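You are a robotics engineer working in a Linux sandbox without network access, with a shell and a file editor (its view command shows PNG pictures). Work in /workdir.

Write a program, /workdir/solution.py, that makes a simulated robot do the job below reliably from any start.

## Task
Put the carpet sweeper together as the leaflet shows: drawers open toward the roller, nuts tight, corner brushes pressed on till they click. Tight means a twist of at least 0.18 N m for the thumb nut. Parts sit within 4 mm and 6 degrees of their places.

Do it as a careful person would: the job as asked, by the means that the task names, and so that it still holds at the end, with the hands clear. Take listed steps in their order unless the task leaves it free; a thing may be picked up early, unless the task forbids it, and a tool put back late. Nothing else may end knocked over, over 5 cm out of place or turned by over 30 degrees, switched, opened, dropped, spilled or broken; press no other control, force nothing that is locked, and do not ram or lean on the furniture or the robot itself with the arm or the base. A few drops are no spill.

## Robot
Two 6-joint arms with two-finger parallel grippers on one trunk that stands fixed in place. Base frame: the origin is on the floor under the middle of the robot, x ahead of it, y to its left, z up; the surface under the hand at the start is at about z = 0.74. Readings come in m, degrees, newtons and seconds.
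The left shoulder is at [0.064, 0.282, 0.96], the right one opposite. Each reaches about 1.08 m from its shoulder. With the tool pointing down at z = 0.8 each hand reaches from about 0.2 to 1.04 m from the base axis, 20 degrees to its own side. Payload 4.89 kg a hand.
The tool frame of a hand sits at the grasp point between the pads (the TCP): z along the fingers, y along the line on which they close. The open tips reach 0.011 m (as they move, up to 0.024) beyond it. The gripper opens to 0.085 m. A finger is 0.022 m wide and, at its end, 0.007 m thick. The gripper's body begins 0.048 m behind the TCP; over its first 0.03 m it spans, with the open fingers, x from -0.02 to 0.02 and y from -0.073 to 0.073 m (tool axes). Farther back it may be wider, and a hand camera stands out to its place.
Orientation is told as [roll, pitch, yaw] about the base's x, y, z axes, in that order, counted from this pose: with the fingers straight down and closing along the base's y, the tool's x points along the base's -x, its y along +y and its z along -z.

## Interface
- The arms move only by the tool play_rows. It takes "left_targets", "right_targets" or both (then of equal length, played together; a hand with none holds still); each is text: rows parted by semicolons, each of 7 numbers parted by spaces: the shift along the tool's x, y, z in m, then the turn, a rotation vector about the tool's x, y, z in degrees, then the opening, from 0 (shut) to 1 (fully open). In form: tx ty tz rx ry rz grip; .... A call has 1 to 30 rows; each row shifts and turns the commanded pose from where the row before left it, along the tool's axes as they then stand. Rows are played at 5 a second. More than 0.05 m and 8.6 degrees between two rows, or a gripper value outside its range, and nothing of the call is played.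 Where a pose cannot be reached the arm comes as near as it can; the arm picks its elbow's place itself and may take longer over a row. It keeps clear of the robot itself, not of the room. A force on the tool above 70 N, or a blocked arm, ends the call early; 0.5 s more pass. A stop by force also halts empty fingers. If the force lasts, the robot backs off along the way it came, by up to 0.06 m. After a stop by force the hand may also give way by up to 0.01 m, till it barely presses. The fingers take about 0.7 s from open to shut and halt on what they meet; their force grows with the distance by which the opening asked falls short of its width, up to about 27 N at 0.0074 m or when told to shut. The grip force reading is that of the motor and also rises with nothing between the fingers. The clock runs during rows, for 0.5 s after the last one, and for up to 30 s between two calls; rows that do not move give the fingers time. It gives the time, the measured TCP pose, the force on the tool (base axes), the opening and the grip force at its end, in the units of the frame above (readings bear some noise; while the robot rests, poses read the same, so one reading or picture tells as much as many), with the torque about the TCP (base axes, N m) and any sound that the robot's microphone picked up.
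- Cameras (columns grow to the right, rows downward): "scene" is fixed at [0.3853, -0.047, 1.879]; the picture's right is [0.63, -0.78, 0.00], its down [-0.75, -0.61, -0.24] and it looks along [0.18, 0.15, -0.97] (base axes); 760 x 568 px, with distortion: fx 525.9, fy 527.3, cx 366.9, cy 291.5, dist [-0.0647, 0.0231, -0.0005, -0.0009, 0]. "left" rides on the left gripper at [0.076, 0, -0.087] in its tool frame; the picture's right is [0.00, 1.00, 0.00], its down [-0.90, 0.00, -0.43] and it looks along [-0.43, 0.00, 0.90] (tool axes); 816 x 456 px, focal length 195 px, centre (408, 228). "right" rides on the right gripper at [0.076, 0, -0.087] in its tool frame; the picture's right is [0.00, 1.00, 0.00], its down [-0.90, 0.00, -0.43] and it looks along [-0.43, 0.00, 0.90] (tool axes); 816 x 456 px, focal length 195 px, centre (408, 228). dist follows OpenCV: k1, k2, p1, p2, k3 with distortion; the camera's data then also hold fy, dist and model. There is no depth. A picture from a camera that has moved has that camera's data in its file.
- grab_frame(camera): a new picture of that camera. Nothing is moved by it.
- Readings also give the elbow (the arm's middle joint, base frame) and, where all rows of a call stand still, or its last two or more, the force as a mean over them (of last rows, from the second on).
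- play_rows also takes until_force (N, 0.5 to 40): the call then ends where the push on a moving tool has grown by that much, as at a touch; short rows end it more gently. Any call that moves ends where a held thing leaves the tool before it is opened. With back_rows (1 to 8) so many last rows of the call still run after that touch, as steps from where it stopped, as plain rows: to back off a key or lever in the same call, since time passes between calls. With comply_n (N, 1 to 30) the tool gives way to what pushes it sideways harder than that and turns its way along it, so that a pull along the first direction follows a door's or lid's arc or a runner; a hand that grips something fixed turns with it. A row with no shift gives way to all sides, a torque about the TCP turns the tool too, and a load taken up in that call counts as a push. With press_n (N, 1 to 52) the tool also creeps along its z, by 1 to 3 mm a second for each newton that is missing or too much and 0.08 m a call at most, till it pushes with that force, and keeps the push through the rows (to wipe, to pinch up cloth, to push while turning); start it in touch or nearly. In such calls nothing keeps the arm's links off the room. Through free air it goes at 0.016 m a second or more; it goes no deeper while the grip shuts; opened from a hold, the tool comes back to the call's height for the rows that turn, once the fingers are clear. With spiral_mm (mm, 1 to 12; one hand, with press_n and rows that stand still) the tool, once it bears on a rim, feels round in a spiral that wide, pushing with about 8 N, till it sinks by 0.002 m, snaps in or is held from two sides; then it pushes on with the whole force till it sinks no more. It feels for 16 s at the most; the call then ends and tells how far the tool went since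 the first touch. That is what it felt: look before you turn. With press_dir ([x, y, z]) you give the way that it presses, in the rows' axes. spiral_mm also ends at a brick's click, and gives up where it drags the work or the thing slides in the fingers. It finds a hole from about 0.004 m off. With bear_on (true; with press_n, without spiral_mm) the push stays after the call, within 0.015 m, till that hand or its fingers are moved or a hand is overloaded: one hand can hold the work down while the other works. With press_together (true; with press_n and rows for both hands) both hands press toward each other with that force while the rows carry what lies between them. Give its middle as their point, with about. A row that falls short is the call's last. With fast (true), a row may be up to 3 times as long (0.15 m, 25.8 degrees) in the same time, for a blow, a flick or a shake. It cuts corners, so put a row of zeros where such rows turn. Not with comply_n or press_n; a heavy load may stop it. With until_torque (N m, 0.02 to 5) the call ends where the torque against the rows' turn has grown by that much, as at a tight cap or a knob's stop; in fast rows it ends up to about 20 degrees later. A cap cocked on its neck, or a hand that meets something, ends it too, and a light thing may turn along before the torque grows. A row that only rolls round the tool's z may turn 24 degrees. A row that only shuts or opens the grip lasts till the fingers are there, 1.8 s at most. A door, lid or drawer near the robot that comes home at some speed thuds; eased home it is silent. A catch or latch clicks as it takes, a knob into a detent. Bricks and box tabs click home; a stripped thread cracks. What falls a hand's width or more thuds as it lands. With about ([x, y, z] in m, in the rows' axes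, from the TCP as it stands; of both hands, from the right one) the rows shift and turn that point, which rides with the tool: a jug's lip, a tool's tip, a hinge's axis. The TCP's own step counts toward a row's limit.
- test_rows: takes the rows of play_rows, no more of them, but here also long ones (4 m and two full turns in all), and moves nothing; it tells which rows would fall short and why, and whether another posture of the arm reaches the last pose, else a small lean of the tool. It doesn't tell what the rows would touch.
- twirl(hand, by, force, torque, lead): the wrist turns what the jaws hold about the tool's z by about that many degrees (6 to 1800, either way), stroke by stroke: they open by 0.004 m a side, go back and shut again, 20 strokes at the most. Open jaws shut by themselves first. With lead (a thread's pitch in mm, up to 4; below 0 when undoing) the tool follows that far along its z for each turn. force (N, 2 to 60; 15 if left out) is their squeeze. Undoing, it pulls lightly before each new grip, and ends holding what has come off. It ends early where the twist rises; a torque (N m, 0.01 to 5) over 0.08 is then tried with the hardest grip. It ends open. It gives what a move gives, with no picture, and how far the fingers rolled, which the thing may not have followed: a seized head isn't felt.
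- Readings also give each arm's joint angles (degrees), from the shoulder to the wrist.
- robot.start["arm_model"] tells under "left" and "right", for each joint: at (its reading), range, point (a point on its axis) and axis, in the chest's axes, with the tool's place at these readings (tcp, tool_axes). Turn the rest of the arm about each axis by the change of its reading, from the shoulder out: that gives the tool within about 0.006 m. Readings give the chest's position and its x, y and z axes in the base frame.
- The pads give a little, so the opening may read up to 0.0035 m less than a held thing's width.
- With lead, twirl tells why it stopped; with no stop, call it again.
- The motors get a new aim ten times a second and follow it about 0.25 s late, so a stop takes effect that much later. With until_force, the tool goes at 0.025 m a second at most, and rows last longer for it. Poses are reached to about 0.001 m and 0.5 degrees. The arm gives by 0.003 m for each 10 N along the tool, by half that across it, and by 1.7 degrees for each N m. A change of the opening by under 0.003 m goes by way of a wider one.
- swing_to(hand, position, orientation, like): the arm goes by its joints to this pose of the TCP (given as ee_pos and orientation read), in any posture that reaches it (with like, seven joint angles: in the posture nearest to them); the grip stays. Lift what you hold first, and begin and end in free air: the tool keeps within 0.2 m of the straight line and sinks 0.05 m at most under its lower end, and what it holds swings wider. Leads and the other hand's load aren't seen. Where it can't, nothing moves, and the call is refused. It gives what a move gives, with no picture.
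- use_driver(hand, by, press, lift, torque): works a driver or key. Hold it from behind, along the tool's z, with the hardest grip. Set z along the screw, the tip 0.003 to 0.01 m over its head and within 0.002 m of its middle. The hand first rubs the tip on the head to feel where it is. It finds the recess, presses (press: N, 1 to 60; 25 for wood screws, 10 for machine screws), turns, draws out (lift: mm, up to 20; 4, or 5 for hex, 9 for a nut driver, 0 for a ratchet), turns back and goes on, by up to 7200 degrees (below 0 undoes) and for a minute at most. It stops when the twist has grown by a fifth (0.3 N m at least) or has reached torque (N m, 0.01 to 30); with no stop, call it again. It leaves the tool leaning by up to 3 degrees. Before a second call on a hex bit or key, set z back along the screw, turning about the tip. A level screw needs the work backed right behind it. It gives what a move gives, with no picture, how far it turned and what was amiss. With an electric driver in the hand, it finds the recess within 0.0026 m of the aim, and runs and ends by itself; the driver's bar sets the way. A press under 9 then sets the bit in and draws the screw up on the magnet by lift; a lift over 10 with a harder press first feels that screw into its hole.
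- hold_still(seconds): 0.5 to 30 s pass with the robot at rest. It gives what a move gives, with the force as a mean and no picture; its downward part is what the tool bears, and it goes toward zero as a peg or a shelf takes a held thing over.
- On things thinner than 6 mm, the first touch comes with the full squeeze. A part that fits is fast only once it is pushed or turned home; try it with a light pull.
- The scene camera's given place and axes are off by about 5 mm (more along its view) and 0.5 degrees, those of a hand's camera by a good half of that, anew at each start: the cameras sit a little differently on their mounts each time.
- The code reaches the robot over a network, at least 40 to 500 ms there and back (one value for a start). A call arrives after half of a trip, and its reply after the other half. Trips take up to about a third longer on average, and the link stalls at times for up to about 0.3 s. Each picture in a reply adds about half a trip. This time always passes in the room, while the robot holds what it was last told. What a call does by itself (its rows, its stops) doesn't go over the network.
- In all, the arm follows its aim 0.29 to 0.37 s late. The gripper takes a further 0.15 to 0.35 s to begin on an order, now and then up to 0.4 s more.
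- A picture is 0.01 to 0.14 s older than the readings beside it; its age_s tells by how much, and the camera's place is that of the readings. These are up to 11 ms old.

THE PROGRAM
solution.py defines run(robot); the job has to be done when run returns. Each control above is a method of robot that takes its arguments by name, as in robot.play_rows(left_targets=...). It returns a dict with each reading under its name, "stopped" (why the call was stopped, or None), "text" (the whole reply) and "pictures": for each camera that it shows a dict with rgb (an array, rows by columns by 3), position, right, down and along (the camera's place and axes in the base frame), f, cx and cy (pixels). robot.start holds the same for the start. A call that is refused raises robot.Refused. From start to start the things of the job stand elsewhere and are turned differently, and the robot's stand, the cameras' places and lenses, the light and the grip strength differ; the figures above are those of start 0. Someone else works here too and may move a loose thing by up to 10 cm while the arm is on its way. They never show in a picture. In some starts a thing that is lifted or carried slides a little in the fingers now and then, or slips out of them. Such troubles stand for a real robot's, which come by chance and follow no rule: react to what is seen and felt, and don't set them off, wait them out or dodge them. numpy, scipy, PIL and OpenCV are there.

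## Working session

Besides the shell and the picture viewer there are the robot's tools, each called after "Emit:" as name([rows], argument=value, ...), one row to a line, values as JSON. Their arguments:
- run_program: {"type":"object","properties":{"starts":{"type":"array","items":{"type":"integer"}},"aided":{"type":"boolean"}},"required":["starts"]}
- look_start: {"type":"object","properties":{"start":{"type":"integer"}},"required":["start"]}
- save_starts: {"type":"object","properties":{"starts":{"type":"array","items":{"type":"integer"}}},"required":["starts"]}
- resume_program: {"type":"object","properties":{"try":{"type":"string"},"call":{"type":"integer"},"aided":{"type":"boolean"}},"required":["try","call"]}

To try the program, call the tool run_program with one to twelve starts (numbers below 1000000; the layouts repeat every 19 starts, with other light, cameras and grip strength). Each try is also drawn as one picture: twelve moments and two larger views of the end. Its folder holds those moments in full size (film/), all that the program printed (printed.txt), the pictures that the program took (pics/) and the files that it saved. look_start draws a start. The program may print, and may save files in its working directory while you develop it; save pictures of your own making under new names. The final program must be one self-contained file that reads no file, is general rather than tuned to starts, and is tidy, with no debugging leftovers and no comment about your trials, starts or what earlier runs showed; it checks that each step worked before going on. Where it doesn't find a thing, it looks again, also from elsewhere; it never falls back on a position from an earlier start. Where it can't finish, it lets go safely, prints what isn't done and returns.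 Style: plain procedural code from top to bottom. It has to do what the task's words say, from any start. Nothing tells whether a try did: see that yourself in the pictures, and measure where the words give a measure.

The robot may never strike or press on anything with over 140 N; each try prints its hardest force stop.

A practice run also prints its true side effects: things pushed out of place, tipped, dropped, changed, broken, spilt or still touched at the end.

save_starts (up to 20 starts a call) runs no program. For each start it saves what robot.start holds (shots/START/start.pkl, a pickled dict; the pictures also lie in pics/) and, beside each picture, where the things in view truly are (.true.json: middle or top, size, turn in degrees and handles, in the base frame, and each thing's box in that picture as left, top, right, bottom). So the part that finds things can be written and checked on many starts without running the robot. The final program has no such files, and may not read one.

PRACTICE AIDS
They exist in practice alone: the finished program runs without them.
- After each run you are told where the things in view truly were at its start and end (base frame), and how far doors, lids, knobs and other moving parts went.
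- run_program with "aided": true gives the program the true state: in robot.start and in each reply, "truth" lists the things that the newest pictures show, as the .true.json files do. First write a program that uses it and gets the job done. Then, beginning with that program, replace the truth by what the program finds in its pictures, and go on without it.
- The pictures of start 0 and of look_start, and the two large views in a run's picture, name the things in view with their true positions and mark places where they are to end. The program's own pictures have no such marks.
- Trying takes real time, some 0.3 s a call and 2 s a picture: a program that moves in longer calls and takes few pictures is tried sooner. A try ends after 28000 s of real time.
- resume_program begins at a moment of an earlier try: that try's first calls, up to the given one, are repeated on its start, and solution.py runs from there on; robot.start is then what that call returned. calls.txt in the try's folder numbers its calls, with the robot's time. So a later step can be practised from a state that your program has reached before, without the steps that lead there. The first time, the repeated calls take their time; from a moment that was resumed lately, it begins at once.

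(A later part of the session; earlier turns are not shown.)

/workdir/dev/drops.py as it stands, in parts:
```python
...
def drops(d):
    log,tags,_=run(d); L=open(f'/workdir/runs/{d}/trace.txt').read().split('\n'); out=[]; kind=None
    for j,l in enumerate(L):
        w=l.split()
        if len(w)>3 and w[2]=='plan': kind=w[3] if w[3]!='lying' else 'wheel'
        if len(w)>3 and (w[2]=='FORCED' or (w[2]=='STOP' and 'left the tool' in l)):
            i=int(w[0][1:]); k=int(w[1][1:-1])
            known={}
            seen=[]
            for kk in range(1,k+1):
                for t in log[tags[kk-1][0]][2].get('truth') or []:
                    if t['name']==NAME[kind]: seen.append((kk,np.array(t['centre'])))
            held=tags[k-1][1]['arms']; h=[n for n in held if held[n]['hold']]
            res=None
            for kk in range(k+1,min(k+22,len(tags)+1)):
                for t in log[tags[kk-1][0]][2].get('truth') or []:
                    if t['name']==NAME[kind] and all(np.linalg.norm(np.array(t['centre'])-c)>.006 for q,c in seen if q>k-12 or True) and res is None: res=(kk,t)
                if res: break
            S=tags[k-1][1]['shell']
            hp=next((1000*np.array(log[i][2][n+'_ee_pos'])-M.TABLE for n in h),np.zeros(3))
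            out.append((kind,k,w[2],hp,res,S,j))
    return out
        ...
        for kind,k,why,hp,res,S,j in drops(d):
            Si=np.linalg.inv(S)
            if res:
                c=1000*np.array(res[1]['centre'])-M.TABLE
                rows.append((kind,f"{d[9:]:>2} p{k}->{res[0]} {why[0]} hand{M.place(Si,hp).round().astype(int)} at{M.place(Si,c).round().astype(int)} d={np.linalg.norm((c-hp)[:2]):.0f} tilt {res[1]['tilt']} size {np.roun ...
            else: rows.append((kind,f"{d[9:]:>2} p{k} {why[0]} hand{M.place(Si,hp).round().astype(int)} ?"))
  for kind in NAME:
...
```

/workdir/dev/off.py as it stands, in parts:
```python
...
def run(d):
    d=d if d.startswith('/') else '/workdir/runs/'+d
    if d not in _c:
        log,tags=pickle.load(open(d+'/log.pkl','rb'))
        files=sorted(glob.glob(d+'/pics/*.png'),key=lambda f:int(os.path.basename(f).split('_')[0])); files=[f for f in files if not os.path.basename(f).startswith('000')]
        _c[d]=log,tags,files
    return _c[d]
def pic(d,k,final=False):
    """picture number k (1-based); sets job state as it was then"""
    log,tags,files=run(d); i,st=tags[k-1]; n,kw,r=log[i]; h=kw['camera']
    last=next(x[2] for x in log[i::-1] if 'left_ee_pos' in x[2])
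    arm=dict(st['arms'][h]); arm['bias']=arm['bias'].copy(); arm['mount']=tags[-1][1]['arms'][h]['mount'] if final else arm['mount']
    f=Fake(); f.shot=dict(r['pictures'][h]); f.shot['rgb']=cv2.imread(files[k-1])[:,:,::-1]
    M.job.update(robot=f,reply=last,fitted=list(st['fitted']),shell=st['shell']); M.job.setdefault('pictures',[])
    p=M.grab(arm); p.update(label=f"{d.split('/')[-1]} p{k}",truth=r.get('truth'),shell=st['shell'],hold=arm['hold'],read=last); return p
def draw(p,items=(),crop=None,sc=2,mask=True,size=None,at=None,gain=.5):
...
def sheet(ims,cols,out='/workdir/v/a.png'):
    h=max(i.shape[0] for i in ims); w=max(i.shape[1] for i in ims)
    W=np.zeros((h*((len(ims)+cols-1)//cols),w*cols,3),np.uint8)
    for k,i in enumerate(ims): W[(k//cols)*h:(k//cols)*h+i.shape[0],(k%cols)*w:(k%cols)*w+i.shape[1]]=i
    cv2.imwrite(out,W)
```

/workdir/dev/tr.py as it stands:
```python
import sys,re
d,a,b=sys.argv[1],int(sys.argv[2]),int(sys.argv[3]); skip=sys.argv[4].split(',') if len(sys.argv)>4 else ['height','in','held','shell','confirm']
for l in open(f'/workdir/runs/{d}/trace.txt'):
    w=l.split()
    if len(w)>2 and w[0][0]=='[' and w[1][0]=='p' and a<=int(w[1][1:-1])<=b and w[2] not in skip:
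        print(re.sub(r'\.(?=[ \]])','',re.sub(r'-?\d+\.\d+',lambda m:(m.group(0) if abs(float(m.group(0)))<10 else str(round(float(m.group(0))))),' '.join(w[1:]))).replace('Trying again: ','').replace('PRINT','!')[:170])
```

Emit:
run_program(starts=[19,20,21,22,23,24,26,29,33,34,35,36], aided=true)

```text
start 19: the program ran to its end; ended at 1027 s after 690 calls; force stops 0; side effects: none; picture: runs/019_start19/film.png
truly, at the start (base frame, m): sweeper shell middle [0.462, 0.027, 0.768], turned 3.0 degrees; brush roller middle [0.469, 0.33, 0.765], turned 24.0 degrees; sweeper wheel middle [0.82, 0.437, 0.774], turned 170.0 degrees; sweeper wheel middle [0.811, 0.386, 0.774], turned 170.0 degrees; sweeper wheel middle [0.802, 0.335, 0.774], turned 170.0 degrees; sweeper wheel middle [0.794, 0.284, 0.774], turned 170.0 degrees; dust drawer middle [0.605, 0.348, 0.764], turned -95.0 degrees; axle plate middle [0.663, -0.305, 0.753], turned 8.0 degrees; dust drawer middle [0.69, 0.339, 0.764], turned -85.0 degrees; axle plate middle [0.752, -0.292, 0.753], turned 8.0 degrees; thumb nut middle [0.58, -0.279, 0.746], turned 26.0 degrees; corner brush middle [0.407, -0.22, 0.751], turned 135.0 degrees; thumb nut middle [0.752, -0.029, 0.746], turned 139.0 degrees; corner brush middle [0.443, -0.345, 0.751], turned 31.0 degrees; plate rest middle [0.707, -0.299, 0.745], turned -82.0 degrees; white plug middle [0.567, -0.439, 0.745], turned 0.0 degrees
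truly, at the end (base frame, m): sweeper shell middle [0.462, 0.027, 0.768], turned 3.0 degrees; brush roller middle [0.46, 0.016, 0.774], turned 93.0 degrees; sweeper wheel middle [0.574, -0.037, 0.774], turned 94.0 degrees; sweeper wheel middle [0.35, 0.069, 0.774], turned 94.0 degrees; sweeper wheel middle [0.359, -0.05, 0.774], turned 94.0 degrees; sweeper wheel middle [0.564, 0.083, 0.774], turned 94.0 degrees; dust drawer middle [0.466, -0.046, 0.767], turned -176.0 degrees; axle plate middle [0.569, 0.024, 0.782], turned -176.0 degrees; dust drawer middle [0.458, 0.079, 0.767], turned 4.0 degrees; axle plate middle [0.356, 0.011, 0.782], turned -176.0 degrees; thumb nut middle [0.355, 0.01, 0.798], turned 46.0 degrees; corner brush middle [0.583, -0.088, 0.79], turned -131.0 degrees; thumb nut middle [0.569, 0.023, 0.798], turned 147.0 degrees; corner brush middle [0.475, 0.044, 0.789], turned 163.0 degrees; blue plug middle [0.52, -0.467, 0.746], turned 0.0 degrees; white plug middle [0.567, -0.439, 0.745], turned 0.0 degrees
GAVE UP brush: no further brush is to be seen
Not fitted: 1 x brush

start 20: the program ran to its end; ended at 3239 s after 2203 calls; force stops 0; side effects: none; picture: runs/019_start20/film.png
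truly, at the start (base frame, m): sweeper shell middle [0.811, 0.079, 0.768], turned -90.0 degrees; brush roller middle [0.674, 0.371, 0.765], turned 1.0 degrees; sweeper wheel middle [0.946, 0.424, 0.774], turned 165.0 degrees; sweeper wheel middle [0.932, 0.373, 0.774], turned 165.0 degrees; sweeper wheel middle [0.919, 0.323, 0.774], turned 165.0 degrees; sweeper wheel middle [0.906, 0.273, 0.774], turned 165.0 degrees; dust drawer middle [0.536, 0.227, 0.764], turned -72.0 degrees; axle plate middle [0.842, -0.202, 0.753], turned -3.0 degrees; dust drawer middle [0.791, 0.373, 0.764], turned -112.0 degrees; axle plate middle [0.932, -0.206, 0.753], turned -3.0 degrees; thumb nut middle [0.776, -0.271, 0.746], turned 22.0 degrees; corner brush middle [0.779, -0.363, 0.751], turned 179.0 degrees; thumb nut middle [0.554, 0.051, 0.746], turned 176.0 degrees; corner brush middle [0.554, -0.093, 0.751], turned -79.0 degrees; wheel cradle middle [0.925, 0.348, 0.759], turned -105.0 degrees; white plug middle [0.717, -0.389, 0.745], turned 0.0 degrees
truly, at the end (base frame, m): sweeper shell middle [0.812, 0.078, 0.768], turned -90.0 degrees; brush roller middle [0.801, 0.08, 0.774], turned 0.0 degrees; sweeper wheel middle [0.862, 0.187, 0.774], turned 178.0 degrees; sweeper wheel middle [0.742, 0.187, 0.774], turned 180.0 degrees; sweeper wheel middle [0.74, -0.027, 0.774], turned 180.0 degrees; sweeper wheel middle [0.861, -0.028, 0.774], turned 180.0 degrees; dust drawer middle [0.526, 0.28, 0.764], turned -74.0 degrees; axle plate middle [0.571, -0.296, 0.743], turned -91.0 degrees; dust drawer middle [0.864, 0.08, 0.77], turned -87.0 degrees; axle plate middle [0.932, -0.206, 0.753], turned -3.0 degrees; thumb nut middle [0.801, -0.028, 0.798], turned 36.0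 degrees; corner brush middle [0.689, -0.035, 0.79], turned 178.0 degrees; thumb nut middle [0.85, 0.141, 0.752], turned -96.0 degrees; corner brush middle [0.69, 0.195, 0.79], turned -64.0 degrees; blue plug middle [0.67, -0.417, 0.746], turned 0.0 degrees; white plug middle [0.717, -0.389, 0.745], turned 0.0 degrees
GAVE UP drawer: the drawer doesn't go into its place
GAVE UP plate: the plate doesn't go into its place
GAVE UP nut: the fingers met something on the way to the fallen nut
Not fitted: 2 x drawer, 2 x plate, 1 x nut

start 21: the program ran to its end; ended at 1583 s after 981 calls; force stops 0; side effects: cs roller on the floor; picture: runs/019_start21/film.png
truly, at the start (base frame, m): sweeper shell middle [0.656, -0.021, 0.768], turned -89.0 degrees; brush roller middle [0.501, 0.252, 0.765], turned -19.0 degrees; sweeper wheel middle [0.793, 0.37, 0.774], turned 177.0 degrees; sweeper wheel middle [0.79, 0.318, 0.774], turned 177.0 degrees; sweeper wheel middle [0.788, 0.266, 0.774], turned 177.0 degrees; sweeper wheel middle [0.785, 0.215, 0.774], turned 177.0 degrees; dust drawer middle [0.615, 0.264, 0.764], turned 81.0 degrees; axle plate middle [0.7, -0.295, 0.753], turned 0.0 degrees; dust drawer middle [0.703, 0.267, 0.764], turned -90.0 degrees; axle plate middle [0.79, -0.295, 0.753], turned 0.0 degrees; thumb nut middle [0.491, -0.34, 0.746], turned -80.0 degrees; corner brush middle [0.436, -0.164, 0.751], turned 106.0 degrees; thumb nut middle [0.627, -0.238, 0.746], turned -161.0 degrees; corner brush middle [0.588, -0.32, 0.751], turned 0.0 degrees; plate rest middle [0.745, -0.295, 0.745], turned -90.0 degrees; sweeper leaflet middle [0.939, -0.017, 0.873], turned -90.0 degrees
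truly, at the end (base frame, m): sweeper shell middle [0.656, -0.02, 0.768], turned -89.0 degrees; sweeper wheel middle [0.588, -0.128, 0.774], turned -179.0 degrees; sweeper wheel middle [0.708, -0.125, 0.774], turned -179.0 degrees; sweeper wheel middle [0.703, 0.088, 0.774], turned -179.0 degrees; sweeper wheel middle [0.585, 0.086, 0.774], turned -179.0 degrees; dust drawer middle [0.709, -0.02, 0.767], turned -89.0 degrees; axle plate middle [0.648, -0.126, 0.782], turned 91.0 degrees; dust drawer middle [0.584, -0.02, 0.767], turned 92.0 degrees; axle plate middle [0.644, 0.087, 0.782], turned 89.0 degrees; thumb nut middle [0.491, -0.34, 0.746], turned -80.0 degrees; corner brush middle [0.532, 0.093, 0.79], turned 167.0 degrees; thumb nut middle [0.635, 0.033, 0.749], turned -80.0 degrees; corner brush middle [0.536, -0.137, 0.79], turned 134.0 degrees; blue plug middle [0.52, -0.517, 0.746], turned 0.0 degrees; white plug middle [0.567, -0.489, 0.745], turned 0.0 degrees; yellow plug middle [0.614, -0.637, 0.746], turned 0.0 degrees
GAVE UP roller: no further roller is to be seen
GAVE UP nut: the fingers met something on the way to the fallen nut
Not fitted: 1 x roller, 2 x nut

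start 22: the program ran to its end; ended at 1403 s after 655 calls; force stops 0; side effects: none; picture: runs/019_start22/film.png
truly, at the start (base frame, m): sweeper shell middle [0.648, -0.008, 0.768], turned -89.0 degrees; brush roller middle [0.492, 0.276, 0.765], turned 2.0 degrees; sweeper wheel middle [0.787, 0.352, 0.774], turned -178.0 degrees; sweeper wheel middle [0.789, 0.3, 0.774], turned -178.0 degrees; sweeper wheel middle [0.791, 0.249, 0.774], turned -178.0 degrees; sweeper wheel middle [0.793, 0.197, 0.774], turned -178.0 degrees; dust drawer middle [0.584, 0.248, 0.764], turned -97.0 degrees; axle plate middle [0.665, -0.289, 0.753], turned -11.0 degrees; dust drawer middle [0.705, 0.289, 0.764], turned -92.0 degrees; axle plate middle [0.753, -0.307, 0.753], turned -11.0 degrees; thumb nut middle [0.578, -0.314, 0.746], turned 105.0 degrees; corner brush middle [0.485, -0.249, 0.751], turned -49.0 degrees; thumb nut middle [0.417, -0.171, 0.746], turned 131.0 degrees; corner brush middle [0.377, -0.314, 0.751], turned 38.0 degrees; plate rest middle [0.709, -0.298, 0.745], turned -101.0 degrees; white plug middle [0.567, -0.489, 0.745], turned 0.0 degrees
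truly, at the end (base frame, m): sweeper shell middle [0.647, -0.008, 0.768], turned -89.0 degrees; brush roller middle [0.637, -0.007, 0.774], turned -179.0 degrees; sweeper wheel middle [0.694, 0.1, 0.774], turned -179.0 degrees; sweeper wheel middle [0.574, 0.099, 0.774], turned -179.0 degrees; sweeper wheel middle [0.578, -0.116, 0.774], turned -179.0 degrees; sweeper wheel middle [0.698, -0.113, 0.774], turned -179.0 degrees; dust drawer middle [0.699, -0.007, 0.767], turned -89.0 degrees; axle plate middle [0.639, -0.114, 0.782], turned -89.0 degrees; dust drawer middle [0.574, -0.008, 0.767], turned 91.0 degrees; axle plate middle [0.634, 0.099, 0.782], turned -89.0 degrees; thumb nut middle [0.635, 0.1, 0.792], turned 121.0 degrees; corner brush middle [0.526, -0.124, 0.79], turned -83.0 degrees; thumb nut middle [0.638, -0.114, 0.792], turned 106.0 degrees; corner brush middle [0.523, 0.106, 0.79], turned 50.0 degrees; blue plug middle [0.52, -0.517, 0.746], turned 0.0 degrees; white plug middle [0.567, -0.489, 0.745], turned 0.0 degrees
The sweeper is put together.

start 23: the program ran to its end; ended at 2094 s after 1065 calls; force stops 0; side effects: none; picture: runs/019_start23/film.png
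truly, at the start (base frame, m): sweeper shell middle [0.658, 0.065, 0.768], turned -91.0 degrees; brush roller middle [0.411, 0.255, 0.765], turned 14.0 degrees; sweeper wheel middle [0.784, 0.473, 0.774], turned -176.0 degrees; sweeper wheel middle [0.787, 0.421, 0.774], turned -176.0 degrees; sweeper wheel middle [0.791, 0.369, 0.774], turned -176.0 degrees; sweeper wheel middle [0.795, 0.317, 0.774], turned -176.0 degrees; dust drawer middle [0.554, 0.386, 0.764], turned -94.0 degrees; axle plate middle [0.614, -0.201, 0.753], turned -4.0 degrees; dust drawer middle [0.657, 0.362, 0.764], turned -87.0 degrees; axle plate middle [0.704, -0.207, 0.753], turned -4.0 degrees; thumb nut middle [0.495, -0.133, 0.746], turned 90.0 degrees; corner brush middle [0.433, 0.049, 0.751], turned -131.0 degrees; thumb nut middle [0.439, -0.112, 0.746], turned 175.0 degrees; corner brush middle [0.477, -0.241, 0.751], turned -158.0 degrees; plate rest middle [0.659, -0.204, 0.745], turned -94.0 degrees; wheel cradle middle [0.788, 0.395, 0.759], turned -86.0 degrees
truly, at the end (base frame, m): sweeper shell middle [0.658, 0.065, 0.768], turned -91.0 degrees; brush roller middle [0.648, 0.067, 0.774], turned 179.0 degrees; sweeper wheel middle [0.59, 0.173, 0.774], turned 179.0 degrees; sweeper wheel middle [0.706, -0.043, 0.774], turned 179.0 degrees; sweeper wheel middle [0.709, 0.171, 0.774], turned 179.0 degrees; sweeper wheel middle [0.585, -0.041, 0.774], turned 179.0 degrees; dust drawer middle [0.709, 0.065, 0.767], turned -91.0 degrees; axle plate middle [0.645, -0.04, 0.782], turned -91.0 degrees; dust drawer middle [0.586, 0.066, 0.767], turned 89.0 degrees; axle plate middle [0.65, 0.172, 0.782], turned -91.0 degrees; thumb nut middle [0.646, -0.041, 0.792], turned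 105.0 degrees; corner brush middle [0.531, 0.052, 0.754], turned 106.0 degrees; thumb nut middle [0.649, 0.173, 0.798], turned -157.0 degrees; corner brush middle [0.538, 0.183, 0.79], turned -129.0 degrees; blue plug middle [0.52, -0.417, 0.746], turned 0.0 degrees; white plug middle [0.567, -0.389, 0.745], turned 0.0 degrees
GAVE UP brush: no further brush is to be seen
Not fitted: 1 x brush

start 24: the program ran to its end; ended at 2780 s after 1711 calls; force stops 0; side effects: none; picture: runs/019_start24/film.png
truly, at the start (base frame, m): sweeper shell middle [0.751, -0.133, 0.768], turned -90.0 degrees; brush roller middle [0.533, 0.14, 0.765], turned 24.0 degrees; sweeper wheel middle [0.896, 0.238, 0.774], turned -180.0 degrees; sweeper wheel middle [0.896, 0.186, 0.774], turned -180.0 degrees; sweeper wheel middle [0.896, 0.134, 0.774], turned -180.0 degrees; sweeper wheel middle [0.896, 0.082, 0.774], turned -180.0 degrees; dust drawer middle [0.701, 0.163, 0.764], turned -64.0 degrees; axle plate middle [0.783, -0.396, 0.753], turned 0.0 degrees; dust drawer middle [0.813, 0.165, 0.764], turned -90.0 degrees; axle plate middle [0.873, -0.396, 0.753], turned 0.0 degrees; thumb nut middle [0.548, -0.533, 0.746], turned -165.0 degrees; corner brush middle [0.658, -0.476, 0.751], turned -36.0 degrees; thumb nut middle [0.699, -0.345, 0.746], turned -47.0 degrees; corner brush middle [0.556, -0.154, 0.751], turned 40.0 degrees; white plug middle [0.667, -0.589, 0.745], turned 0.0 degrees; blue plug middle [0.62, -0.617, 0.746], turned 0.0 degrees
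truly, at the end (base frame, m): sweeper shell middle [0.753, -0.135, 0.768], turned -90.0 degrees; brush roller middle [0.743, -0.132, 0.774], turned 0.0 degrees; sweeper wheel middle [0.802, -0.027, 0.774], turned -180.0 degrees; sweeper wheel middle [0.803, -0.24, 0.774], turned -180.0 degrees; sweeper wheel middle [0.683, -0.027, 0.774], turned -180.0 degrees; sweeper wheel middle [0.683, -0.242, 0.774], turned 180.0 degrees; dust drawer middle [0.804, -0.135, 0.767], turned -90.0 degrees; axle plate middle [0.742, -0.028, 0.782], turned 90.0 degrees; dust drawer middle [0.682, -0.137, 0.767], turned 90.0 degrees; axle plate middle [0.789, -0.244, 0.804], turned 50.0 degrees; thumb nut middle [0.767, 0.107, 0.746], turned -67.0 degrees; corner brush middle [0.63, -0.249, 0.79], turned 135.0 degrees; thumb nut middle [0.742, -0.241, 0.797], turned 94.0 degrees; corner brush middle [0.63, -0.019, 0.79], turned -5.0 degrees; blue plug middle [0.62, -0.617, 0.746], turned 0.0 degrees; white plug middle [0.667, -0.589, 0.745], turned 0.0 degrees
GAVE UP plate: no further plate is to be seen
GAVE UP nut: a nut doesn't run down its stud and get tight
Not fitted: 1 x plate, 1 x nut

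start 26: the program ran to its end; ended at 3611 s after 2380 calls; force stops 0; side effects: none; picture: runs/019_start26/film.png
truly, at the start (base frame, m): sweeper shell middle [0.818, -0.014, 0.768], turned -91.0 degrees; brush roller middle [0.567, 0.231, 0.765], turned 29.0 degrees; sweeper wheel middle [0.946, 0.338, 0.774], turned -180.0 degrees; sweeper wheel middle [0.946, 0.286, 0.774], turned -180.0 degrees; sweeper wheel middle [0.946, 0.234, 0.774], turned -180.0 degrees; sweeper wheel middle [0.946, 0.182, 0.774], turned -180.0 degrees; dust drawer middle [0.764, 0.266, 0.764], turned 40.0 degrees; axle plate middle [0.808, -0.318, 0.753], turned -10.0 degrees; dust drawer middle [0.832, 0.438, 0.764], turned -164.0 degrees; axle plate middle [0.896, -0.334, 0.753], turned -10.0 degrees; thumb nut middle [0.707, -0.26, 0.746], turned 98.0 degrees; corner brush middle [0.619, -0.107, 0.751], turned -1.0 degrees; thumb nut middle [0.723, -0.349, 0.746], turned 62.0 degrees; corner brush middle [0.648, -0.257, 0.751], turned -162.0 degrees; white plug middle [0.717, -0.489, 0.745], turned 0.0 degrees; blue plug middle [0.67, -0.517, 0.746], turned 0.0 degrees
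truly, at the end (base frame, m): sweeper shell middle [0.818, -0.014, 0.768], turned -91.0 degrees; brush roller middle [0.55, 0.123, 0.765], turned 21.0 degrees; sweeper wheel middle [0.869, 0.094, 0.774], turned 180.0 degrees; sweeper wheel middle [0.749, 0.095, 0.774], turned 180.0 degrees; sweeper wheel middle [0.746, -0.119, 0.774], turned 179.0 degrees; sweeper wheel middle [0.867, -0.121, 0.774], turned 179.0 degrees; dust drawer middle [0.817, -0.013, 0.766], turned -97.0 degrees; axle plate middle [0.845, -0.002, 0.781], turned -86.0 degrees; dust drawer middle [0.832, 0.438, 0.764], turned -164.0 degrees; axle plate middle [0.898, -0.335, 0.753], turned -9.0 degrees; thumb nut middle [0.809, 0.094, 0.792], turned 142.0 degrees; corner brush middle [0.697, 0.103, 0.79], turned -2.0 degrees; thumb nut middle [0.807, -0.12, 0.798], turned 84.0 degrees; corner brush middle [0.695, -0.127, 0.79], turned -170.0 degrees; blue plug middle [0.67, -0.517, 0.746], turned 0.0 degrees; white plug middle [0.717, -0.489, 0.745], turned 0.0 degrees
GAVE UP drawer: the fingers didn't get hold of the fallen drawer
GAVE UP roller: the roller doesn't go into its place
GAVE UP plate: no hand can take the plate to its place
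Not fitted: 2 x drawer, 1 x roller, 2 x plate

start 29: the program ran to its end; ended at 1349 s after 750 calls; force stops 0; side effects: none; picture: runs/019_start29/film.png
truly, at the start (base frame, m): sweeper shell middle [0.819, -0.131, 0.768], turned -88.0 degrees; brush roller middle [0.717, 0.138, 0.765], turned -7.0 degrees; sweeper wheel middle [0.946, 0.238, 0.774], turned -180.0 degrees; sweeper wheel middle [0.946, 0.186, 0.774], turned 180.0 degrees; sweeper wheel middle [0.946, 0.134, 0.774], turned 180.0 degrees; sweeper wheel middle [0.946, 0.082, 0.774], turned -180.0 degrees; dust drawer middle [0.893, 0.401, 0.764], turned -169.0 degrees; axle plate middle [0.85, -0.395, 0.753], turned 0.0 degrees; dust drawer middle [0.838, 0.181, 0.764], turned -95.0 degrees; axle plate middle [0.94, -0.395, 0.753], turned 0.0 degrees; thumb nut middle [0.778, -0.513, 0.746], turned 102.0 degrees; corner brush middle [0.711, -0.383, 0.751], turned 96.0 degrees; thumb nut middle [0.623, -0.25, 0.746], turned -149.0 degrees; corner brush middle [0.601, -0.058, 0.751], turned -129.0 degrees; plate rest middle [0.895, -0.395, 0.745], turned -90.0 degrees
truly, at the end (base frame, m): sweeper shell middle [0.819, -0.131, 0.768], turned -88.0 degrees; brush roller middle [0.809, -0.13, 0.774], turned -178.0 degrees; sweeper wheel middle [0.873, -0.237, 0.774], turned -178.0 degrees; sweeper wheel middle [0.744, -0.026, 0.774], turned -178.0 degrees; sweeper wheel middle [0.865, -0.021, 0.774], turned -178.0 degrees; sweeper wheel middle [0.893, 0.134, 0.759], turned -22.0 degrees; dust drawer middle [0.871, -0.128, 0.767], turned -88.0 degrees; axle plate middle [0.804, -0.025, 0.782], turned 92.0 degrees; dust drawer middle [0.747, -0.133, 0.767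], turned 92.0 degrees; axle plate middle [0.813, -0.238, 0.782], turned 93.0 degrees; thumb nut middle [0.812, -0.238, 0.798], turned 114.0 degrees; corner brush middle [0.693, -0.02, 0.79], turned 113.0 degrees; thumb nut middle [0.805, -0.024, 0.798], turned -162.0 degrees; corner brush middle [0.701, -0.249, 0.79], turned 176.0 degrees; blue plug middle [0.67, -0.617, 0.746], turned 0.0 degrees; white plug middle [0.717, -0.589, 0.745], turned 0.0 degrees
GAVE UP wheel: the left hand can't reach [891. 131. 125.]
Not fitted: 1 x wheel

start 33: the program ran to its end; ended at 1297 s after 619 calls; force stops 0; side effects: none; picture: runs/019_start33/film.png
truly, at the start (base frame, m): sweeper shell middle [0.746, -0.06, 0.768], turned -88.0 degrees; brush roller middle [0.597, 0.244, 0.765], turned 18.0 degrees; sweeper wheel middle [0.888, 0.292, 0.774], turned 180.0 degrees; sweeper wheel middle [0.887, 0.24, 0.774], turned 180.0 degrees; sweeper wheel middle [0.887, 0.188, 0.774], turned 180.0 degrees; sweeper wheel middle [0.886, 0.136, 0.774], turned 180.0 degrees; dust drawer middle [0.715, 0.202, 0.764], turned -102.0 degrees; axle plate middle [0.8, -0.345, 0.753], turned 0.0 degrees; dust drawer middle [0.805, 0.205, 0.764], turned -90.0 degrees; axle plate middle [0.89, -0.345, 0.753], turned 0.0 degrees; thumb nut middle [0.55, -0.15, 0.746], turned 61.0 degrees; corner brush middle [0.519, -0.467, 0.751], turned 16.0 degrees; thumb nut middle [0.603, -0.294, 0.746], turned 38.0 degrees; corner brush middle [0.516, -0.031, 0.751], turned -52.0 degrees; white plug middle [0.667, -0.539, 0.745], turned 0.0 degrees; blue plug middle [0.62, -0.567, 0.746], turned 0.0 degrees
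truly, at the end (base frame, m): sweeper shell middle [0.745, -0.06, 0.768], turned -88.0 degrees; brush roller middle [0.735, -0.058, 0.774], turned -178.0 degrees; sweeper wheel middle [0.798, -0.166, 0.774], turned 2.0 degrees; sweeper wheel middle [0.678, -0.167, 0.774], turned -178.0 degrees; sweeper wheel middle [0.67, 0.044, 0.774], turned -178.0 degrees; sweeper wheel middle [0.791, 0.049, 0.774], turned -178.0 degrees; dust drawer middle [0.797, -0.056, 0.767], turned -88.0 degrees; axle plate middle [0.739, -0.166, 0.782], turned 92.0 degrees; dust drawer middle [0.672, -0.063, 0.767], turned 92.0 degrees; axle plate middle [0.73, 0.046, 0.782], turned 93.0 degrees; thumb nut middle [0.738, -0.166, 0.792], turned 48.0 degrees; corner brush middle [0.618, 0.052, 0.79], turned 33.0 degrees; thumb nut middle [0.731, 0.048, 0.792], turned 50.0 degrees; corner brush middle [0.626, -0.178, 0.79], turned -95.0 degrees; blue plug middle [0.62, -0.567, 0.746], turned 0.0 degrees; white plug middle [0.667, -0.539, 0.745], turned 0.0 degrees
The sweeper is put together.

start 34: the program ran to its end; ended at 1697 s after 817 calls; force stops 0; side effects: none; picture: runs/019_start34/film.png
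truly, at the start (base frame, m): sweeper shell middle [0.718, -0.021, 0.768], turned -91.0 degrees; brush roller middle [0.511, 0.269, 0.765], turned -34.0 degrees; sweeper wheel middle [0.818, 0.357, 0.774], turned 179.0 degrees; sweeper wheel middle [0.818, 0.305, 0.774], turned 179.0 degrees; sweeper wheel middle [0.817, 0.253, 0.774], turned 179.0 degrees; sweeper wheel middle [0.817, 0.201, 0.774], turned 179.0 degrees; dust drawer middle [0.485, 0.043, 0.764], turned -102.0 degrees; axle plate middle [0.711, -0.311, 0.753], turned -7.0 degrees; dust drawer middle [0.651, 0.28, 0.764], turned 75.0 degrees; axle plate middle [0.801, -0.322, 0.753], turned -7.0 degrees; thumb nut middle [0.63, -0.253, 0.746], turned 152.0 degrees; corner brush middle [0.547, -0.251, 0.751], turned -157.0 degrees; thumb nut middle [0.539, -0.132, 0.746], turned -59.0 degrees; corner brush middle [0.534, -0.361, 0.751], turned 24.0 degrees; wheel cradle middle [0.817, 0.279, 0.759], turned -91.0 degrees; plate rest middle [0.756, -0.316, 0.745], turned -97.0 degrees
truly, at the end (base frame, m): sweeper shell middle [0.717, -0.02, 0.768], turned -91.0 degrees; brush roller middle [0.706, -0.019, 0.774], turned 179.0 degrees; sweeper wheel middle [0.767, 0.088, 0.774], turned 179.0 degrees; sweeper wheel middle [0.647, 0.089, 0.774], turned 179.0 degrees; sweeper wheel middle [0.645, -0.125, 0.774], turned 179.0 degrees; sweeper wheel middle [0.764, -0.126, 0.774], turned 179.0 degrees; dust drawer middle [0.768, -0.019, 0.767], turned -91.0 degrees; axle plate middle [0.705, -0.125, 0.782], turned -91.0 degrees; dust drawer middle [0.294, -0.17, 0.754], turned -9.0 degrees; axle plate middle [0.708, 0.089, 0.782], turned -91.0 degrees; thumb nut middle [0.705, -0.126, 0.792], turned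 158.0 degrees; corner brush middle [0.596, 0.098, 0.79], turned -158.0 degrees; thumb nut middle [0.707, 0.088, 0.792], turned -88.0 degrees; corner brush middle [0.593, -0.132, 0.79], turned 23.0 degrees; blue plug middle [0.57, -0.517, 0.746], turned 0.0 degrees; white plug middle [0.617, -0.489, 0.745], turned 0.0 degrees
GAVE UP drawer: no further drawer is to be seen
Not fitted: 1 x drawer

start 35: the program ran to its end; ended at 3441 s after 1989 calls; force stops 0; side effects: none; picture: runs/019_start35/film.png
truly, at the start (base frame, m): sweeper shell middle [0.718, 0.03, 0.768], turned -91.0 degrees; brush roller middle [0.466, 0.266, 0.765], turned -23.0 degrees; sweeper wheel middle [0.839, 0.4, 0.774], turned -178.0 degrees; sweeper wheel middle [0.841, 0.348, 0.774], turned -178.0 degrees; sweeper wheel middle [0.842, 0.296, 0.774], turned -178.0 degrees; sweeper wheel middle [0.844, 0.244, 0.774], turned -178.0 degrees; dust drawer middle [0.584, 0.312, 0.764], turned -87.0 degrees; axle plate middle [0.75, -0.245, 0.753], turned 0.0 degrees; dust drawer middle [0.721, 0.293, 0.764], turned -64.0 degrees; axle plate middle [0.84, -0.245, 0.753], turned 0.0 degrees; thumb nut middle [0.465, -0.17, 0.746], turned -176.0 degrees; corner brush middle [0.516, -0.263, 0.751], turned 18.0 degrees; thumb nut middle [0.532, -0.045, 0.746], turned -105.0 degrees; corner brush middle [0.638, -0.165, 0.751], turned -163.0 degrees; plate rest middle [0.795, -0.245, 0.745], turned -90.0 degrees; wheel cradle middle [0.841, 0.322, 0.759], turned -88.0 degrees
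truly, at the end (base frame, m): sweeper shell middle [0.718, 0.031, 0.768], turned -90.0 degrees; brush roller middle [0.708, 0.033, 0.774], turned 0.0 degrees; sweeper wheel middle [0.647, 0.14, 0.774], turned 180.0 degrees; sweeper wheel middle [0.767, -0.074, 0.774], turned 180.0 degrees; sweeper wheel middle [0.646, -0.075, 0.774], turned 180.0 degrees; sweeper wheel middle [0.751, 0.071, 0.772], turned 75.0 degrees; dust drawer middle [0.773, 0.034, 0.77], turned -91.0 degrees; axle plate middle [0.381, 0.23, 0.743], turned 0.0 degrees; dust drawer middle [0.644, 0.032, 0.767], turned 90.0 degrees; axle plate middle [0.838, -0.245, 0.753], turned 0.0 degrees; thumb nut middle [0.678, 0.033, 0.777], turned -101.0 degrees; corner brush middle [0.596, 0.148, 0.79], turned -111.0 degrees; thumb nut middle [0.708, 0.139, 0.792], turned -123.0 degrees; corner brush middle [0.594, -0.082, 0.79], turned -175.0 degrees; blue plug middle [0.57, -0.467, 0.746], turned 0.0 degrees; white plug middle [0.617, -0.439, 0.745], turned 0.0 degrees
GAVE UP wheel: no further wheel is to be seen
GAVE UP plate: the plate doesn't go into its place
GAVE UP nut: no further nut is to be seen
Not fitted: 1 x wheel, 2 x plate, 1 x nut

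start 36: the program ran to its end; ended at 4422 s after 2666 calls; force stops 0; side effects: none; picture: runs/019_start36/film.png
truly, at the start (base frame, m): sweeper shell middle [0.758, -0.021, 0.768], turned -96.0 degrees; brush roller middle [0.552, 0.161, 0.765], turned 3.0 degrees; sweeper wheel middle [0.896, 0.338, 0.774], turned -180.0 degrees; sweeper wheel middle [0.896, 0.286, 0.774], turned 180.0 degrees; sweeper wheel middle [0.896, 0.234, 0.774], turned 180.0 degrees; sweeper wheel middle [0.896, 0.182, 0.774], turned -180.0 degrees; dust drawer middle [0.721, 0.245, 0.764], turned -100.0 degrees; axle plate middle [0.713, -0.348, 0.753], turned 4.0 degrees; dust drawer middle [0.807, 0.242, 0.764], turned -90.0 degrees; axle plate middle [0.803, -0.341, 0.753], turned 4.0 degrees; thumb nut middle [0.584, -0.304, 0.746], turned -32.0 degrees; corner brush middle [0.537, -0.097, 0.751], turned -17.0 degrees; thumb nut middle [0.624, -0.221, 0.746], turned -73.0 degrees; corner brush middle [0.505, -0.279, 0.751], turned -87.0 degrees; plate rest middle [0.758, -0.344, 0.745], turned -86.0 degrees; white plug middle [0.667, -0.489, 0.745], turned 0.0 degrees
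truly, at the end (base frame, m): sweeper shell middle [0.758, -0.021, 0.768], turned -96.0 degrees; brush roller middle [0.733, -0.029, 0.776], turned -176.0 degrees; sweeper wheel middle [0.699, 0.093, 0.774], turned 174.0 degrees; sweeper wheel middle [0.676, -0.119, 0.774], turned 174.0 degrees; sweeper wheel middle [0.813, -0.079, 0.768], turned 78.0 degrees; sweeper wheel middle [0.797, -0.132, 0.774], turned 174.0 degrees; dust drawer middle [0.761, -0.023, 0.77], turned -93.0 degrees; axle plate middle [0.691, -0.236, 0.749], turned 40.0 degrees; dust drawer middle [0.685, -0.013, 0.767], turned 84.0 degrees; axle plate middle [0.803, -0.343, 0.753], turned 2.0 degrees; thumb nut middle [0.758, 0.087, 0.798], turned 2.0 degrees; corner brush middle [0.624, -0.123, 0.79], turned -57.0 degrees; thumb nut middle [0.624, -0.221, 0.746], turned -73.0 degrees; corner brush middle [0.648, 0.106, 0.79], turned -93.0 degrees; blue plug middle [0.62, -0.517, 0.746], turned 0.0 degrees; white plug middle [0.667, -0.489, 0.745], turned 0.0 degrees
GAVE UP drawer: the fingers didn't get hold of the fallen drawer
GAVE UP roller: no further roller is to be seen
GAVE UP wheel: no further wheel is to be seen
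GAVE UP plate: the plate doesn't go into its place
GAVE UP nut: the fingers met something on the way to the nut
Not fitted: 1 x drawer, 1 x roller, 1 x wheel, 2 x plate, 1 x nut
```

```bash
cd /workdir
cd dev && sed -i "s/kind=w\[3\] if w\[3\]!='lying' else 'wheel'/kind=w[3] if w[3] not in('lying','fallen') else w[4]/" drops.py && python3 drops.py 019
```

```text
drawer
   19 p24->25 F hand[-462   13    0] at[ 69 137  31] d=545 tilt 17 size [ 0 62]
   20 p25->26 F hand[  0  61 142] at[-3 77 48] d=16 tilt 89 size [ 3 93]
   22 p33->34 S hand[ -17 -637    0] at[-270   -8   24] d=678 tilt 0 size [ 0 48]
   23 p24->25 F hand[  74 -647    0] at[ 60 -54  45] d=593 tilt 33 size [ 3 86]
   24 p31->32 F hand[-129 -741    0] at[-275  -90   24] d=667 tilt 0 size [ 0 48]
   26 p24->25 F hand[  -3 -808    0] at[ -5 -19  36] d=788 tilt 170 size [-3 75]
   34 p32->33 F hand[ -10 -708    0] at[ 60 -42  44] d=670 tilt 33 size [ 3 86]
   36 p31->32 F hand[  62 -745    0] at[-52  13  51] d=767 tilt 133 size [ -5 107]
roller
   20 p179->180 F hand[  87 -801    0] at[-224  -55   27] d=807 tilt 90 size [-6 60]
   21 p39->40 F hand[ -34 -645    0] at[-319 -425 -715] d=360 tilt 90 size [-751 -680]
   23 p61->62 F hand[  75 -646    0] at[-189  -72   46] d=632 tilt 72 size [-17 109]
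   24 p54->55 F hand[-128 -741    0] at[-128 -245   25] d=496 tilt 90 size [-11  60]
   26 p75->76 F hand[  -6 -807    0] at[-127 -265   25] d=555 tilt 90 size [-11  60]
   34 p100->101 F hand[ -10 -707    0] at[-170 -168   25] d=563 tilt 90 size [-11  60]
   35 p37->38 F hand[  39 -707    0] at[-53 -10  53] d=702 tilt 113 size [ -8 114]
   36 p116->117 F hand[  0   0 134] at[ 12 -13  36] d=19 tilt 85 size [-9 80]
wheel
   20 p214->215 F hand[  86 -801    0] at[-151  102   41] d=934 tilt 87 size [ 5 78]
   21 p117->118 F hand[ -34 -646    0] at[-99  62  45] d=711 tilt 164 size [15 75]
   23 p83->84 F hand[  75 -647    0] at[-161   56   19] d=741 tilt 28 size [-15  53]
   24 p86->87 F hand[-106   60  142] at[-106   60   34] d=0 tilt 90 size [-2 69]
   26 p274->283 F hand[  -4 -807    0] at[-65  67 121] d=876 tilt 90 size [ 86 157]
   29 p77->78 F hand[-162 -802    0] at[-262   95   19] d=903 tilt 29 size [-17  54]
   33 p51->52 F hand[ -81 -733    0] at[-315   42   19] d=810 tilt 150 size [-18  55]
   35 p59->60 F hand[  39 -707    0] at[-40  38  28] d=749 tilt 139 size [-11  68]
   36 p197->198 F hand[  61 -745    0] at[51 71 29] d=816 tilt 113 size [-10  68]
plate
   20 p301->302 F hand[107  45 100] at[108   1  53] d=44 tilt 17 size [39 67]
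   23 p121->130 F hand[  75 -646    0] at[-22  26  98] d=680 tilt 0 size [ 95 102]
   24 p106->107 F hand[-130 -741    0] at[100  36  64] d=810 tilt 6 size [57 70]
   26 p429->430 F hand[  -6 -807    0] at[-10  41  52] d=848 tilt 10 size [32 73]
   34 p149->150 F hand[ -10 -707    0] at[283  10  13] d=775 tilt 0 size [10 17]
   35 p173->174 F hand[  37 -707    0] at[138  23  43] d=737 tilt 27 size [ 0 86]
   36 p302->311 S hand[  61 -744    0] at[-22  26  98] d=774 tilt 2 size [ 91 106]
   36 p410->411 F hand[  56 -745    0] at[221 -26  13] d=738 tilt 7 size [ 0 25]
nut
   20 p436->437 F hand[-108   -1  106] at[-63  47  12] d=65 tilt 180 size [ 6 19]
   21 p157->158 F hand[ -33 -646    0] at[-53  -9   9] d=637 tilt 0 size [ 3 16]
   22 p98->99 F hand[ -18 -637    0] at[193 -61   6] d=613 tilt 0 size [ 0 13]
   23 p149->150 F hand[106  -1 105] at[106  -1  58] d=1 tilt 0 size [52 65]
   24 p254->255 F hand[-129 -741    0] at[ 171 -209   12] d=611 tilt 90 size [-5 29]
   26 p446->447 F hand[  -8 -807    0] at[  25 -306    6] d=502 tilt 0 size [ 0 13]
   33 p94->95 F hand[ -89 -731    0] at[-58 -38  45] d=694 tilt 0 size [38 51]
   34 p164->165 F hand[-107    0  104] at[-107    0   58] d=0 tilt 0 size [52 65]
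   35 p341->342 F hand[  37 -707    0] at[ -1 -29  38] d=679 tilt 85 size [19 57]
brush
   19 p111->112 F hand[-462   16    0] at[15 27 49] d=477 tilt 103 size [16 81]
   21 p205->206 F hand[ -33 -646    0] at[192 -32  14] d=654 tilt 51 size [-16  44]
   22 p126->127 F hand[ -18 -636    0] at[-27  40  49] d=676 tilt 0 size [38 60]
   23 p183->184 F hand[ 113 -113  110] at[  15 -117   14] d=98 tilt 51 size [-16  44]
   24 p365->366 F hand[-134 -743    0] at[276 -53  11] d=802 tilt 180 size [ 0 22]
   26 p471->472 F hand[  -7 -808    0] at[-24 -23  53] d=785 tilt 2 size [41 65]
   29 p143->144 F hand[-163 -802    0] at[  14 -120   11] d=705 tilt 180 size [ 0 22]
   35 p465->466 F hand[  37 -707    0] at[ 231 -179   11] d=563 tilt 180 size [ 0 22]
   36 p583->584 F hand[ 115 -112  111] at[  29 -120   11] d=86 tilt 180 size [ 0 22]
```

```bash
cd /workdir/dev && python3 - <<'EOF'
import re
s=open('drops.py').read()
s=s.replace("""hp=next((1000*np.array(log[i][2][n+'_ee_pos'])-M.TABLE for n in h),np.zeros(3))""","""n=next(q[:-8] for q in log[i][1] if q.endswith('_targets')); hp=1000*np.array(log[i][2][n+'_ee_pos'])-M.TABLE""")
s=s.replace("""f"{d[9:]:>2} p{k}->""","""f"{d[1:3]}/{d[9:]:>2} p{k}->""").replace("""f"{d[9:]:>2} p{k} {why""","""f"{d[1:3]}/{d[9:]:>2} p{k} {why""")
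s=s.replace("            Si=np.linalg.inv(S)\n","            Si=np.linalg.inv(S)\n            if 'nat' in sys.argv and why[0]=='F': continue\n")
open('drops.py','w').write(s)
EOF
python3 drops.py 014 015 016 017 018 019 nat; cd ..; for r in 014 015 016 017 018 019; do echo -n "$r: "; for d in runs/${r}_*; do echo -n "$(grep -c ' slid ' $d/trace.txt)/$(grep -c 'left the tool' $d/trace.txt | head -1)/$(grep -c '\] plan' $d/trace.txt) "; done; echo; done
```

```text
drawer
   14/ 0 p33->34 S hand[ 75 245 144] at[127 316  24] d=88 tilt 0 size [ 0 48]
   18/12 p34->35 S hand[  0 -62 142] at[38  3 43] d=76 tilt 33 size [ 3 84]
   19/22 p33->34 S hand[-205   -9  144] at[-270   -8   24] d=65 tilt 0 size [ 0 48]
roller
wheel
plate
   15/ 0 p83->87 S hand[ 276 -371   44] at[ 272 -328   83] d=42 tilt 0 size [79 86]
   17/14 p88->89 S hand[ 94  66 111] at[169  47  31] d=78 tilt 18 size [ 0 63]
   18/ 3 p134->144 S hand[238  35  45] at[198  68  13] d=52 tilt 7 size [ 0 25]
   18/ 6 p177->178 S hand[  20 -160  119] at[ -57 -278    3] d=141 tilt 0 size [0 7]
   19/36 p302->311 S hand[374  10  45] at[-22  26  98] d=396 tilt 2 size [ 91 106]
nut
   18/12 p532->540 S hand[  77 -286   40] at[  76 -284   88] d=3 tilt 0 size [81 94]
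brush
   16/12 p74->75 S hand[ 111 -108   63] at[ 116 -111   51] d=6 tilt 0 size [40 62]
   16/ 2 p66->67 S hand[-114 -111   37] at[-115 -113   50] d=1 tilt 0 size [39 61]
   16/ 6 p74->75 S hand[ 114 -113   36] at[ 114 -113   50] d=1 tilt 0 size [39 61]
014: 4/2/15 0/0/10 
015: 3/1/14 6/0/15 1/0/14 1/0/13 0/0/0 4/0/13 1/0/13 0/0/13 0/0/1 0/0/12 
016: 0/0/6 0/2/6 1/0/6 1/2/6 2/0/6 0/2/6 2/0/6 1/0/6 
017: 0/0/15 4/0/18 2/2/15 1/0/13 0/0/14 1/0/13 0/0/14 0/0/14 
018: 2/3/12 2/5/26 8/6/38 29/9/41 0/2/15 0/7/48 6/5/27 3/5/31 0/1/13 4/9/27 0/5/30 0/5/32 
019: 1/2/15 23/4/42 1/4/26 2/4/17 0/4/24 4/5/31 51/6/42 0/2/27 2/2/18 1/3/18 0/5/32 9/4/47 
```

```bash
cd /workdir/dev && cat truth.py; python3 tr.py 019_start34 32 100 | head -70; python3 truth.py 019_start34 drawer 32 100 | head -30
```

```text
from off import *
NAME=dict(drawer='dust drawer',roller='brush roller',wheel='sweeper wheel',plate='axle plate',nut='thumb nut',brush='corner brush')
d,kind,a,b=sys.argv[1],sys.argv[2],int(sys.argv[3]),int(sys.argv[4])
log,tags,_=run(d); old=[np.array(t['centre']) for k in range(max(a-30,1),a) for t in log[tags[k-1][0]][2].get('truth') or [] if t['name']==NAME[kind]]
old=[c for c in old if sum(np.linalg.norm(c-o)<.003 for o in old)>3]
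for k in range(a,b+1):
    i=tags[k-1][0]; r=log[i][2]; t0=next(x[2]['time'] for x in log[i::-1] if 'time' in x[2])
    print('p%d t%.0f'%(k,t0),[((1000*np.array(t['centre'])-M.TABLE).round().astype(int).tolist(),t['tilt'],int(t['yaw'])) for t in r.get('truth') or [] if t['name']==NAME[kind] and all(np.linalg.norm(np.array(t['centre'])-o)>.004 for o in old)])
p32] FORCED drawer [ 61 -14 156 -0.1]
p32] ! the left hand was stopped: the held thing left the tool.
p36] stray? tilted drawer 1.00 [652 -82 25 96 4.5 34]
p37] plan fallen drawer [652 -82 25 96 4.5 34] right [96 4.5 34] [ 307 -156 61 0 0 0] spot
p37] width 8.20
p38] set down [ 0.1 -0.2 1.4 -0.1 -0.2 -0 ]
p41] stray? tilted drawer 0.47 [ 290 -162 11 173 3.9 -14]
p49] leads drawer [770 -20 0 89]
p49] suspects [ 42 625 -601 44] [ 37 750 -45 36] [ 26 666 588 66] [ 25 373 511 46]
p63] leads drawer [769 -20 0 89]
p63] suspects [ 48 769 -19 38] [ 26 861 -324 8] [ 26 881 125 66] [ 24 418 506 21]
p77] leads drawer [770 -20 0 89]
p77] suspects [ 40 738 -18 51] [ 28 308 447 31] [ 23 364 506 24]
p91] leads drawer [769 -20 0 89]
p91] suspects [ 48 770 -20 37] [ 28 374 514 25] [ 24 325 -316 59] [ 15 837 -348 56] [ 13 332 438 52]
p94] stray? tilted drawer 0.45 [770 -13 32 89 0 -8.4]
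p97] ! GAVE UP drawer: no further drawer is to be seen
p97] leads roller [512 270 24 56]
p98] close look roller [512 270 24 56] [511 270 24 56]
p98] plan roller [511 270 24 56 0 -0 ] left [56 0 -0 ] [707 -20 63 -91 -0 0 ]
p99] width 31
p100] FORCED roller [-181 -197 138 103]
p100] ! the left hand was stopped: the held thing left the tool.
p32 t146 []
p33 t169 [([665, -79, 44], 33, 96)]
p34 t172 [([665, -79, 44], 33, 96)]
p35 t176 [([665, -79, 44], 33, 96)]
p36 t180 [([665, -79, 44], 33, 96)]
p37 t195 [([665, -79, 44], 33, 96)]
p38 t211 [([664, -79, 45], 33, 96)]
p39 t231 [([294, -170, 14], 37, -9)]
p40 t235 [([294, -170, 14], 37, -9)]
p41 t238 [([294, -170, 14], 37, -9)]
p42 t254 [([294, -170, 14], 37, -9)]
p43 t257 [([294, -170, 14], 37, -9)]
p44 t260 [([294, -170, 14], 37, -9)]
p45 t262 [([294, -170, 14], 37, -9)]
p46 t266 [([294, -170, 14], 37, -9)]
p47 t269 [([294, -170, 14], 37, -9)]
p48 t272 [([294, -170, 14], 37, -9)]
p49 t274 [([294, -170, 14], 37, -9)]
p50 t309 [([294, -170, 14], 37, -9)]
p51 t313 [([294, -170, 14], 37, -9)]
p52 t316 [([294, -170, 14], 37, -9)]
p53 t329 [([294, -170, 14], 37, -9)]
p54 t333 [([294, -170, 14], 37, -9)]
p55 t337 [([294, -170, 14], 37, -9)]
p56 t355 [([294, -170, 14], 37, -9)]
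p57 t358 [([294, -170, 14], 37, -9)]
p58 t361 [([294, -170, 14], 37, -9)]
p59 t363 [([294, -170, 14], 37, -9)]
p60 t369 [([294, -170, 14], 37, -9)]
p61 t372 [([294, -170, 14], 37, -9)]
```

```bash
cd /workdir/dev && cat off.py | head -60; python3 - <<'EOF'
from off import *
d='019_start34'
ims=[cv2.imread(f) for f in sorted(glob.glob(f'/workdir/runs/{d}/pics/*.png'))[36:40]] if 0 else None
EOF
ls ../runs/019_start34/pics | sed -n 70,82p
```

```text
"""offline helpers: load logged pictures (by the trace's p number) through main.grab"""
import sys,pickle,glob,numpy as np,cv2,os,json
sys.path.insert(0,'/workdir/dev')
import main as M
np.set_printoptions(precision=2,suppress=True,linewidth=200)
class Fake:
    def grab_frame(s,camera): return {'pictures':{camera:s.shot}}
_c={}
def run(d):
    d=d if d.startswith('/') else '/workdir/runs/'+d
    if d not in _c:
        log,tags=pickle.load(open(d+'/log.pkl','rb'))
        files=sorted(glob.glob(d+'/pics/*.png'),key=lambda f:int(os.path.basename(f).split('_')[0])); files=[f for f in files if not os.path.basename(f).startswith('000')]
        _c[d]=log,tags,files
    return _c[d]
def pic(d,k,final=False):
    """picture number k (1-based); sets job state as it was then"""
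    log,tags,files=run(d); i,st=tags[k-1]; n,kw,r=log[i]; h=kw['camera']
    last=next(x[2] for x in log[i::-1] if 'left_ee_pos' in x[2])
    arm=dict(st['arms'][h]); arm['bias']=arm['bias'].copy(); arm['mount']=tags[-1][1]['arms'][h]['mount'] if final else arm['mount']
    f=Fake(); f.shot=dict(r['pictures'][h]); f.shot['rgb']=cv2.imread(files[k-1])[:,:,::-1]
    M.job.update(robot=f,reply=last,fitted=list(st['fitted']),shell=st['shell']); M.job.setdefault('pictures',[])
    p=M.grab(arm); p.update(label=f"{d.split('/')[-1]} p{k}",truth=r.get('truth'),shell=st['shell'],hold=arm['hold'],read=last); return p
def draw(p,items=(),crop=None,sc=2,mask=True,size=None,at=None,gain=.5):
    im=np.clip((p['image'][:,:,::-1]*gain)**.7*255,0,255).astype(np.uint8)
    im=cv2.resize(im,None,fx=sc,fy=sc,interpolation=cv2.INTER_CUBIC)
    if mask:
        cs,_=cv2.findContours(cv2.resize(np.uint8(p['free']),None,fx=sc,fy=sc,interpolation=cv2.INTER_NEAREST),cv2.RETR_LIST,cv2.CHAIN_APPROX_SIMPLE); cv2.drawContours(im,cs,-1,(255,0,255),1)
    c=None if at is None else M.project(p,np.array([at],float))[0][0]
    for kind,F in items:
        e=M.edges(p,kind,F,2)
        if len(e)==0: continue
        uv=M.project(p,e[:,:3])[0]; c=uv.mean(0) if c is None else c
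        for (u,v),r in zip(uv,e):
            cv2.circle(im,(int((u+.5)*sc),int((v+.5)*sc)),1,(0,255,0) if r[7]>.1 and abs(r[6])<1.3 and r[8]>.15 else (255,255,0),-1)
    if size is not None:
        c=(408,228) if c is None else c
        x=int(np.clip(c[0]-size[0]/2,0,816-size[0])); y=int(np.clip(c[1]-size[1]/2,0,456-size[1])); crop=(x,y,x+size[0],y+size[1])
    if crop: im=im[int(crop[1]*sc):int(crop[3]*sc),int(crop[0]*sc):int(crop[2]*sc)]
    im=np.ascontiguousarray(im); cv2.putText(im,p['label'],(3,12),0,.4,(255,255,255),1)
    return im
def sheet(ims,cols,out='/workdir/v/a.png'):
    h=max(i.shape[0] for i in ims); w=max(i.shape[1] for i in ims)
    W=np.zeros((h*((len(ims)+cols-1)//cols),w*cols,3),np.uint8)
    for k,i in enumerate(ims): W[(k//cols)*h:(k//cols)*h+i.shape[0],(k%cols)*w:(k%cols)*w+i.shape[1]]=i
    cv2.imwrite(out,W)
136_left.png
152_right.json
152_right.png
155_right.json
155_right.png
158_right.json
158_right.png
162_right.json
162_right.png
166_right.json
166_right.png
173_right.json
173_right.png
```

```bash
cd /workdir/dev && cat >> off.py <<'EOF'
def truth_at(d,k,name,near=None):
    log,tags,_=run(d); ts=[t for t in log[tags[k-1][0]][2].get('truth') or [] if name in t['name']]
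    return [1000*np.array(t['centre'])-M.TABLE for t in ts]
def show(specs,cols=4,size=(200,150),sc=1.6):
    """specs: (run, picture, world point)"""
    sheet([draw(pic(d,k),size=size,at=at,sc=sc,mask=False) for d,k,at in specs],cols)
EOF
python3 - <<'EOF'
from off import *
d='019_start34'
S=[(d,38,(664,-79,45))]+[(d,k,(294,-170,14)) for k in (39,40,41)]
for d,k in ('019_start20',27),('019_start26',26),('019_start36',33),('019_start23',26):
    c=min(truth_at(d,k,'dust drawer'),key=lambda c:np.linalg.norm(c[:2]-pic(d,k)['shell'][:2,3])); S.append((d,k,c))
show(S,size=(240,180),sc=1.3)
EOF
```

```text
(no output)
```

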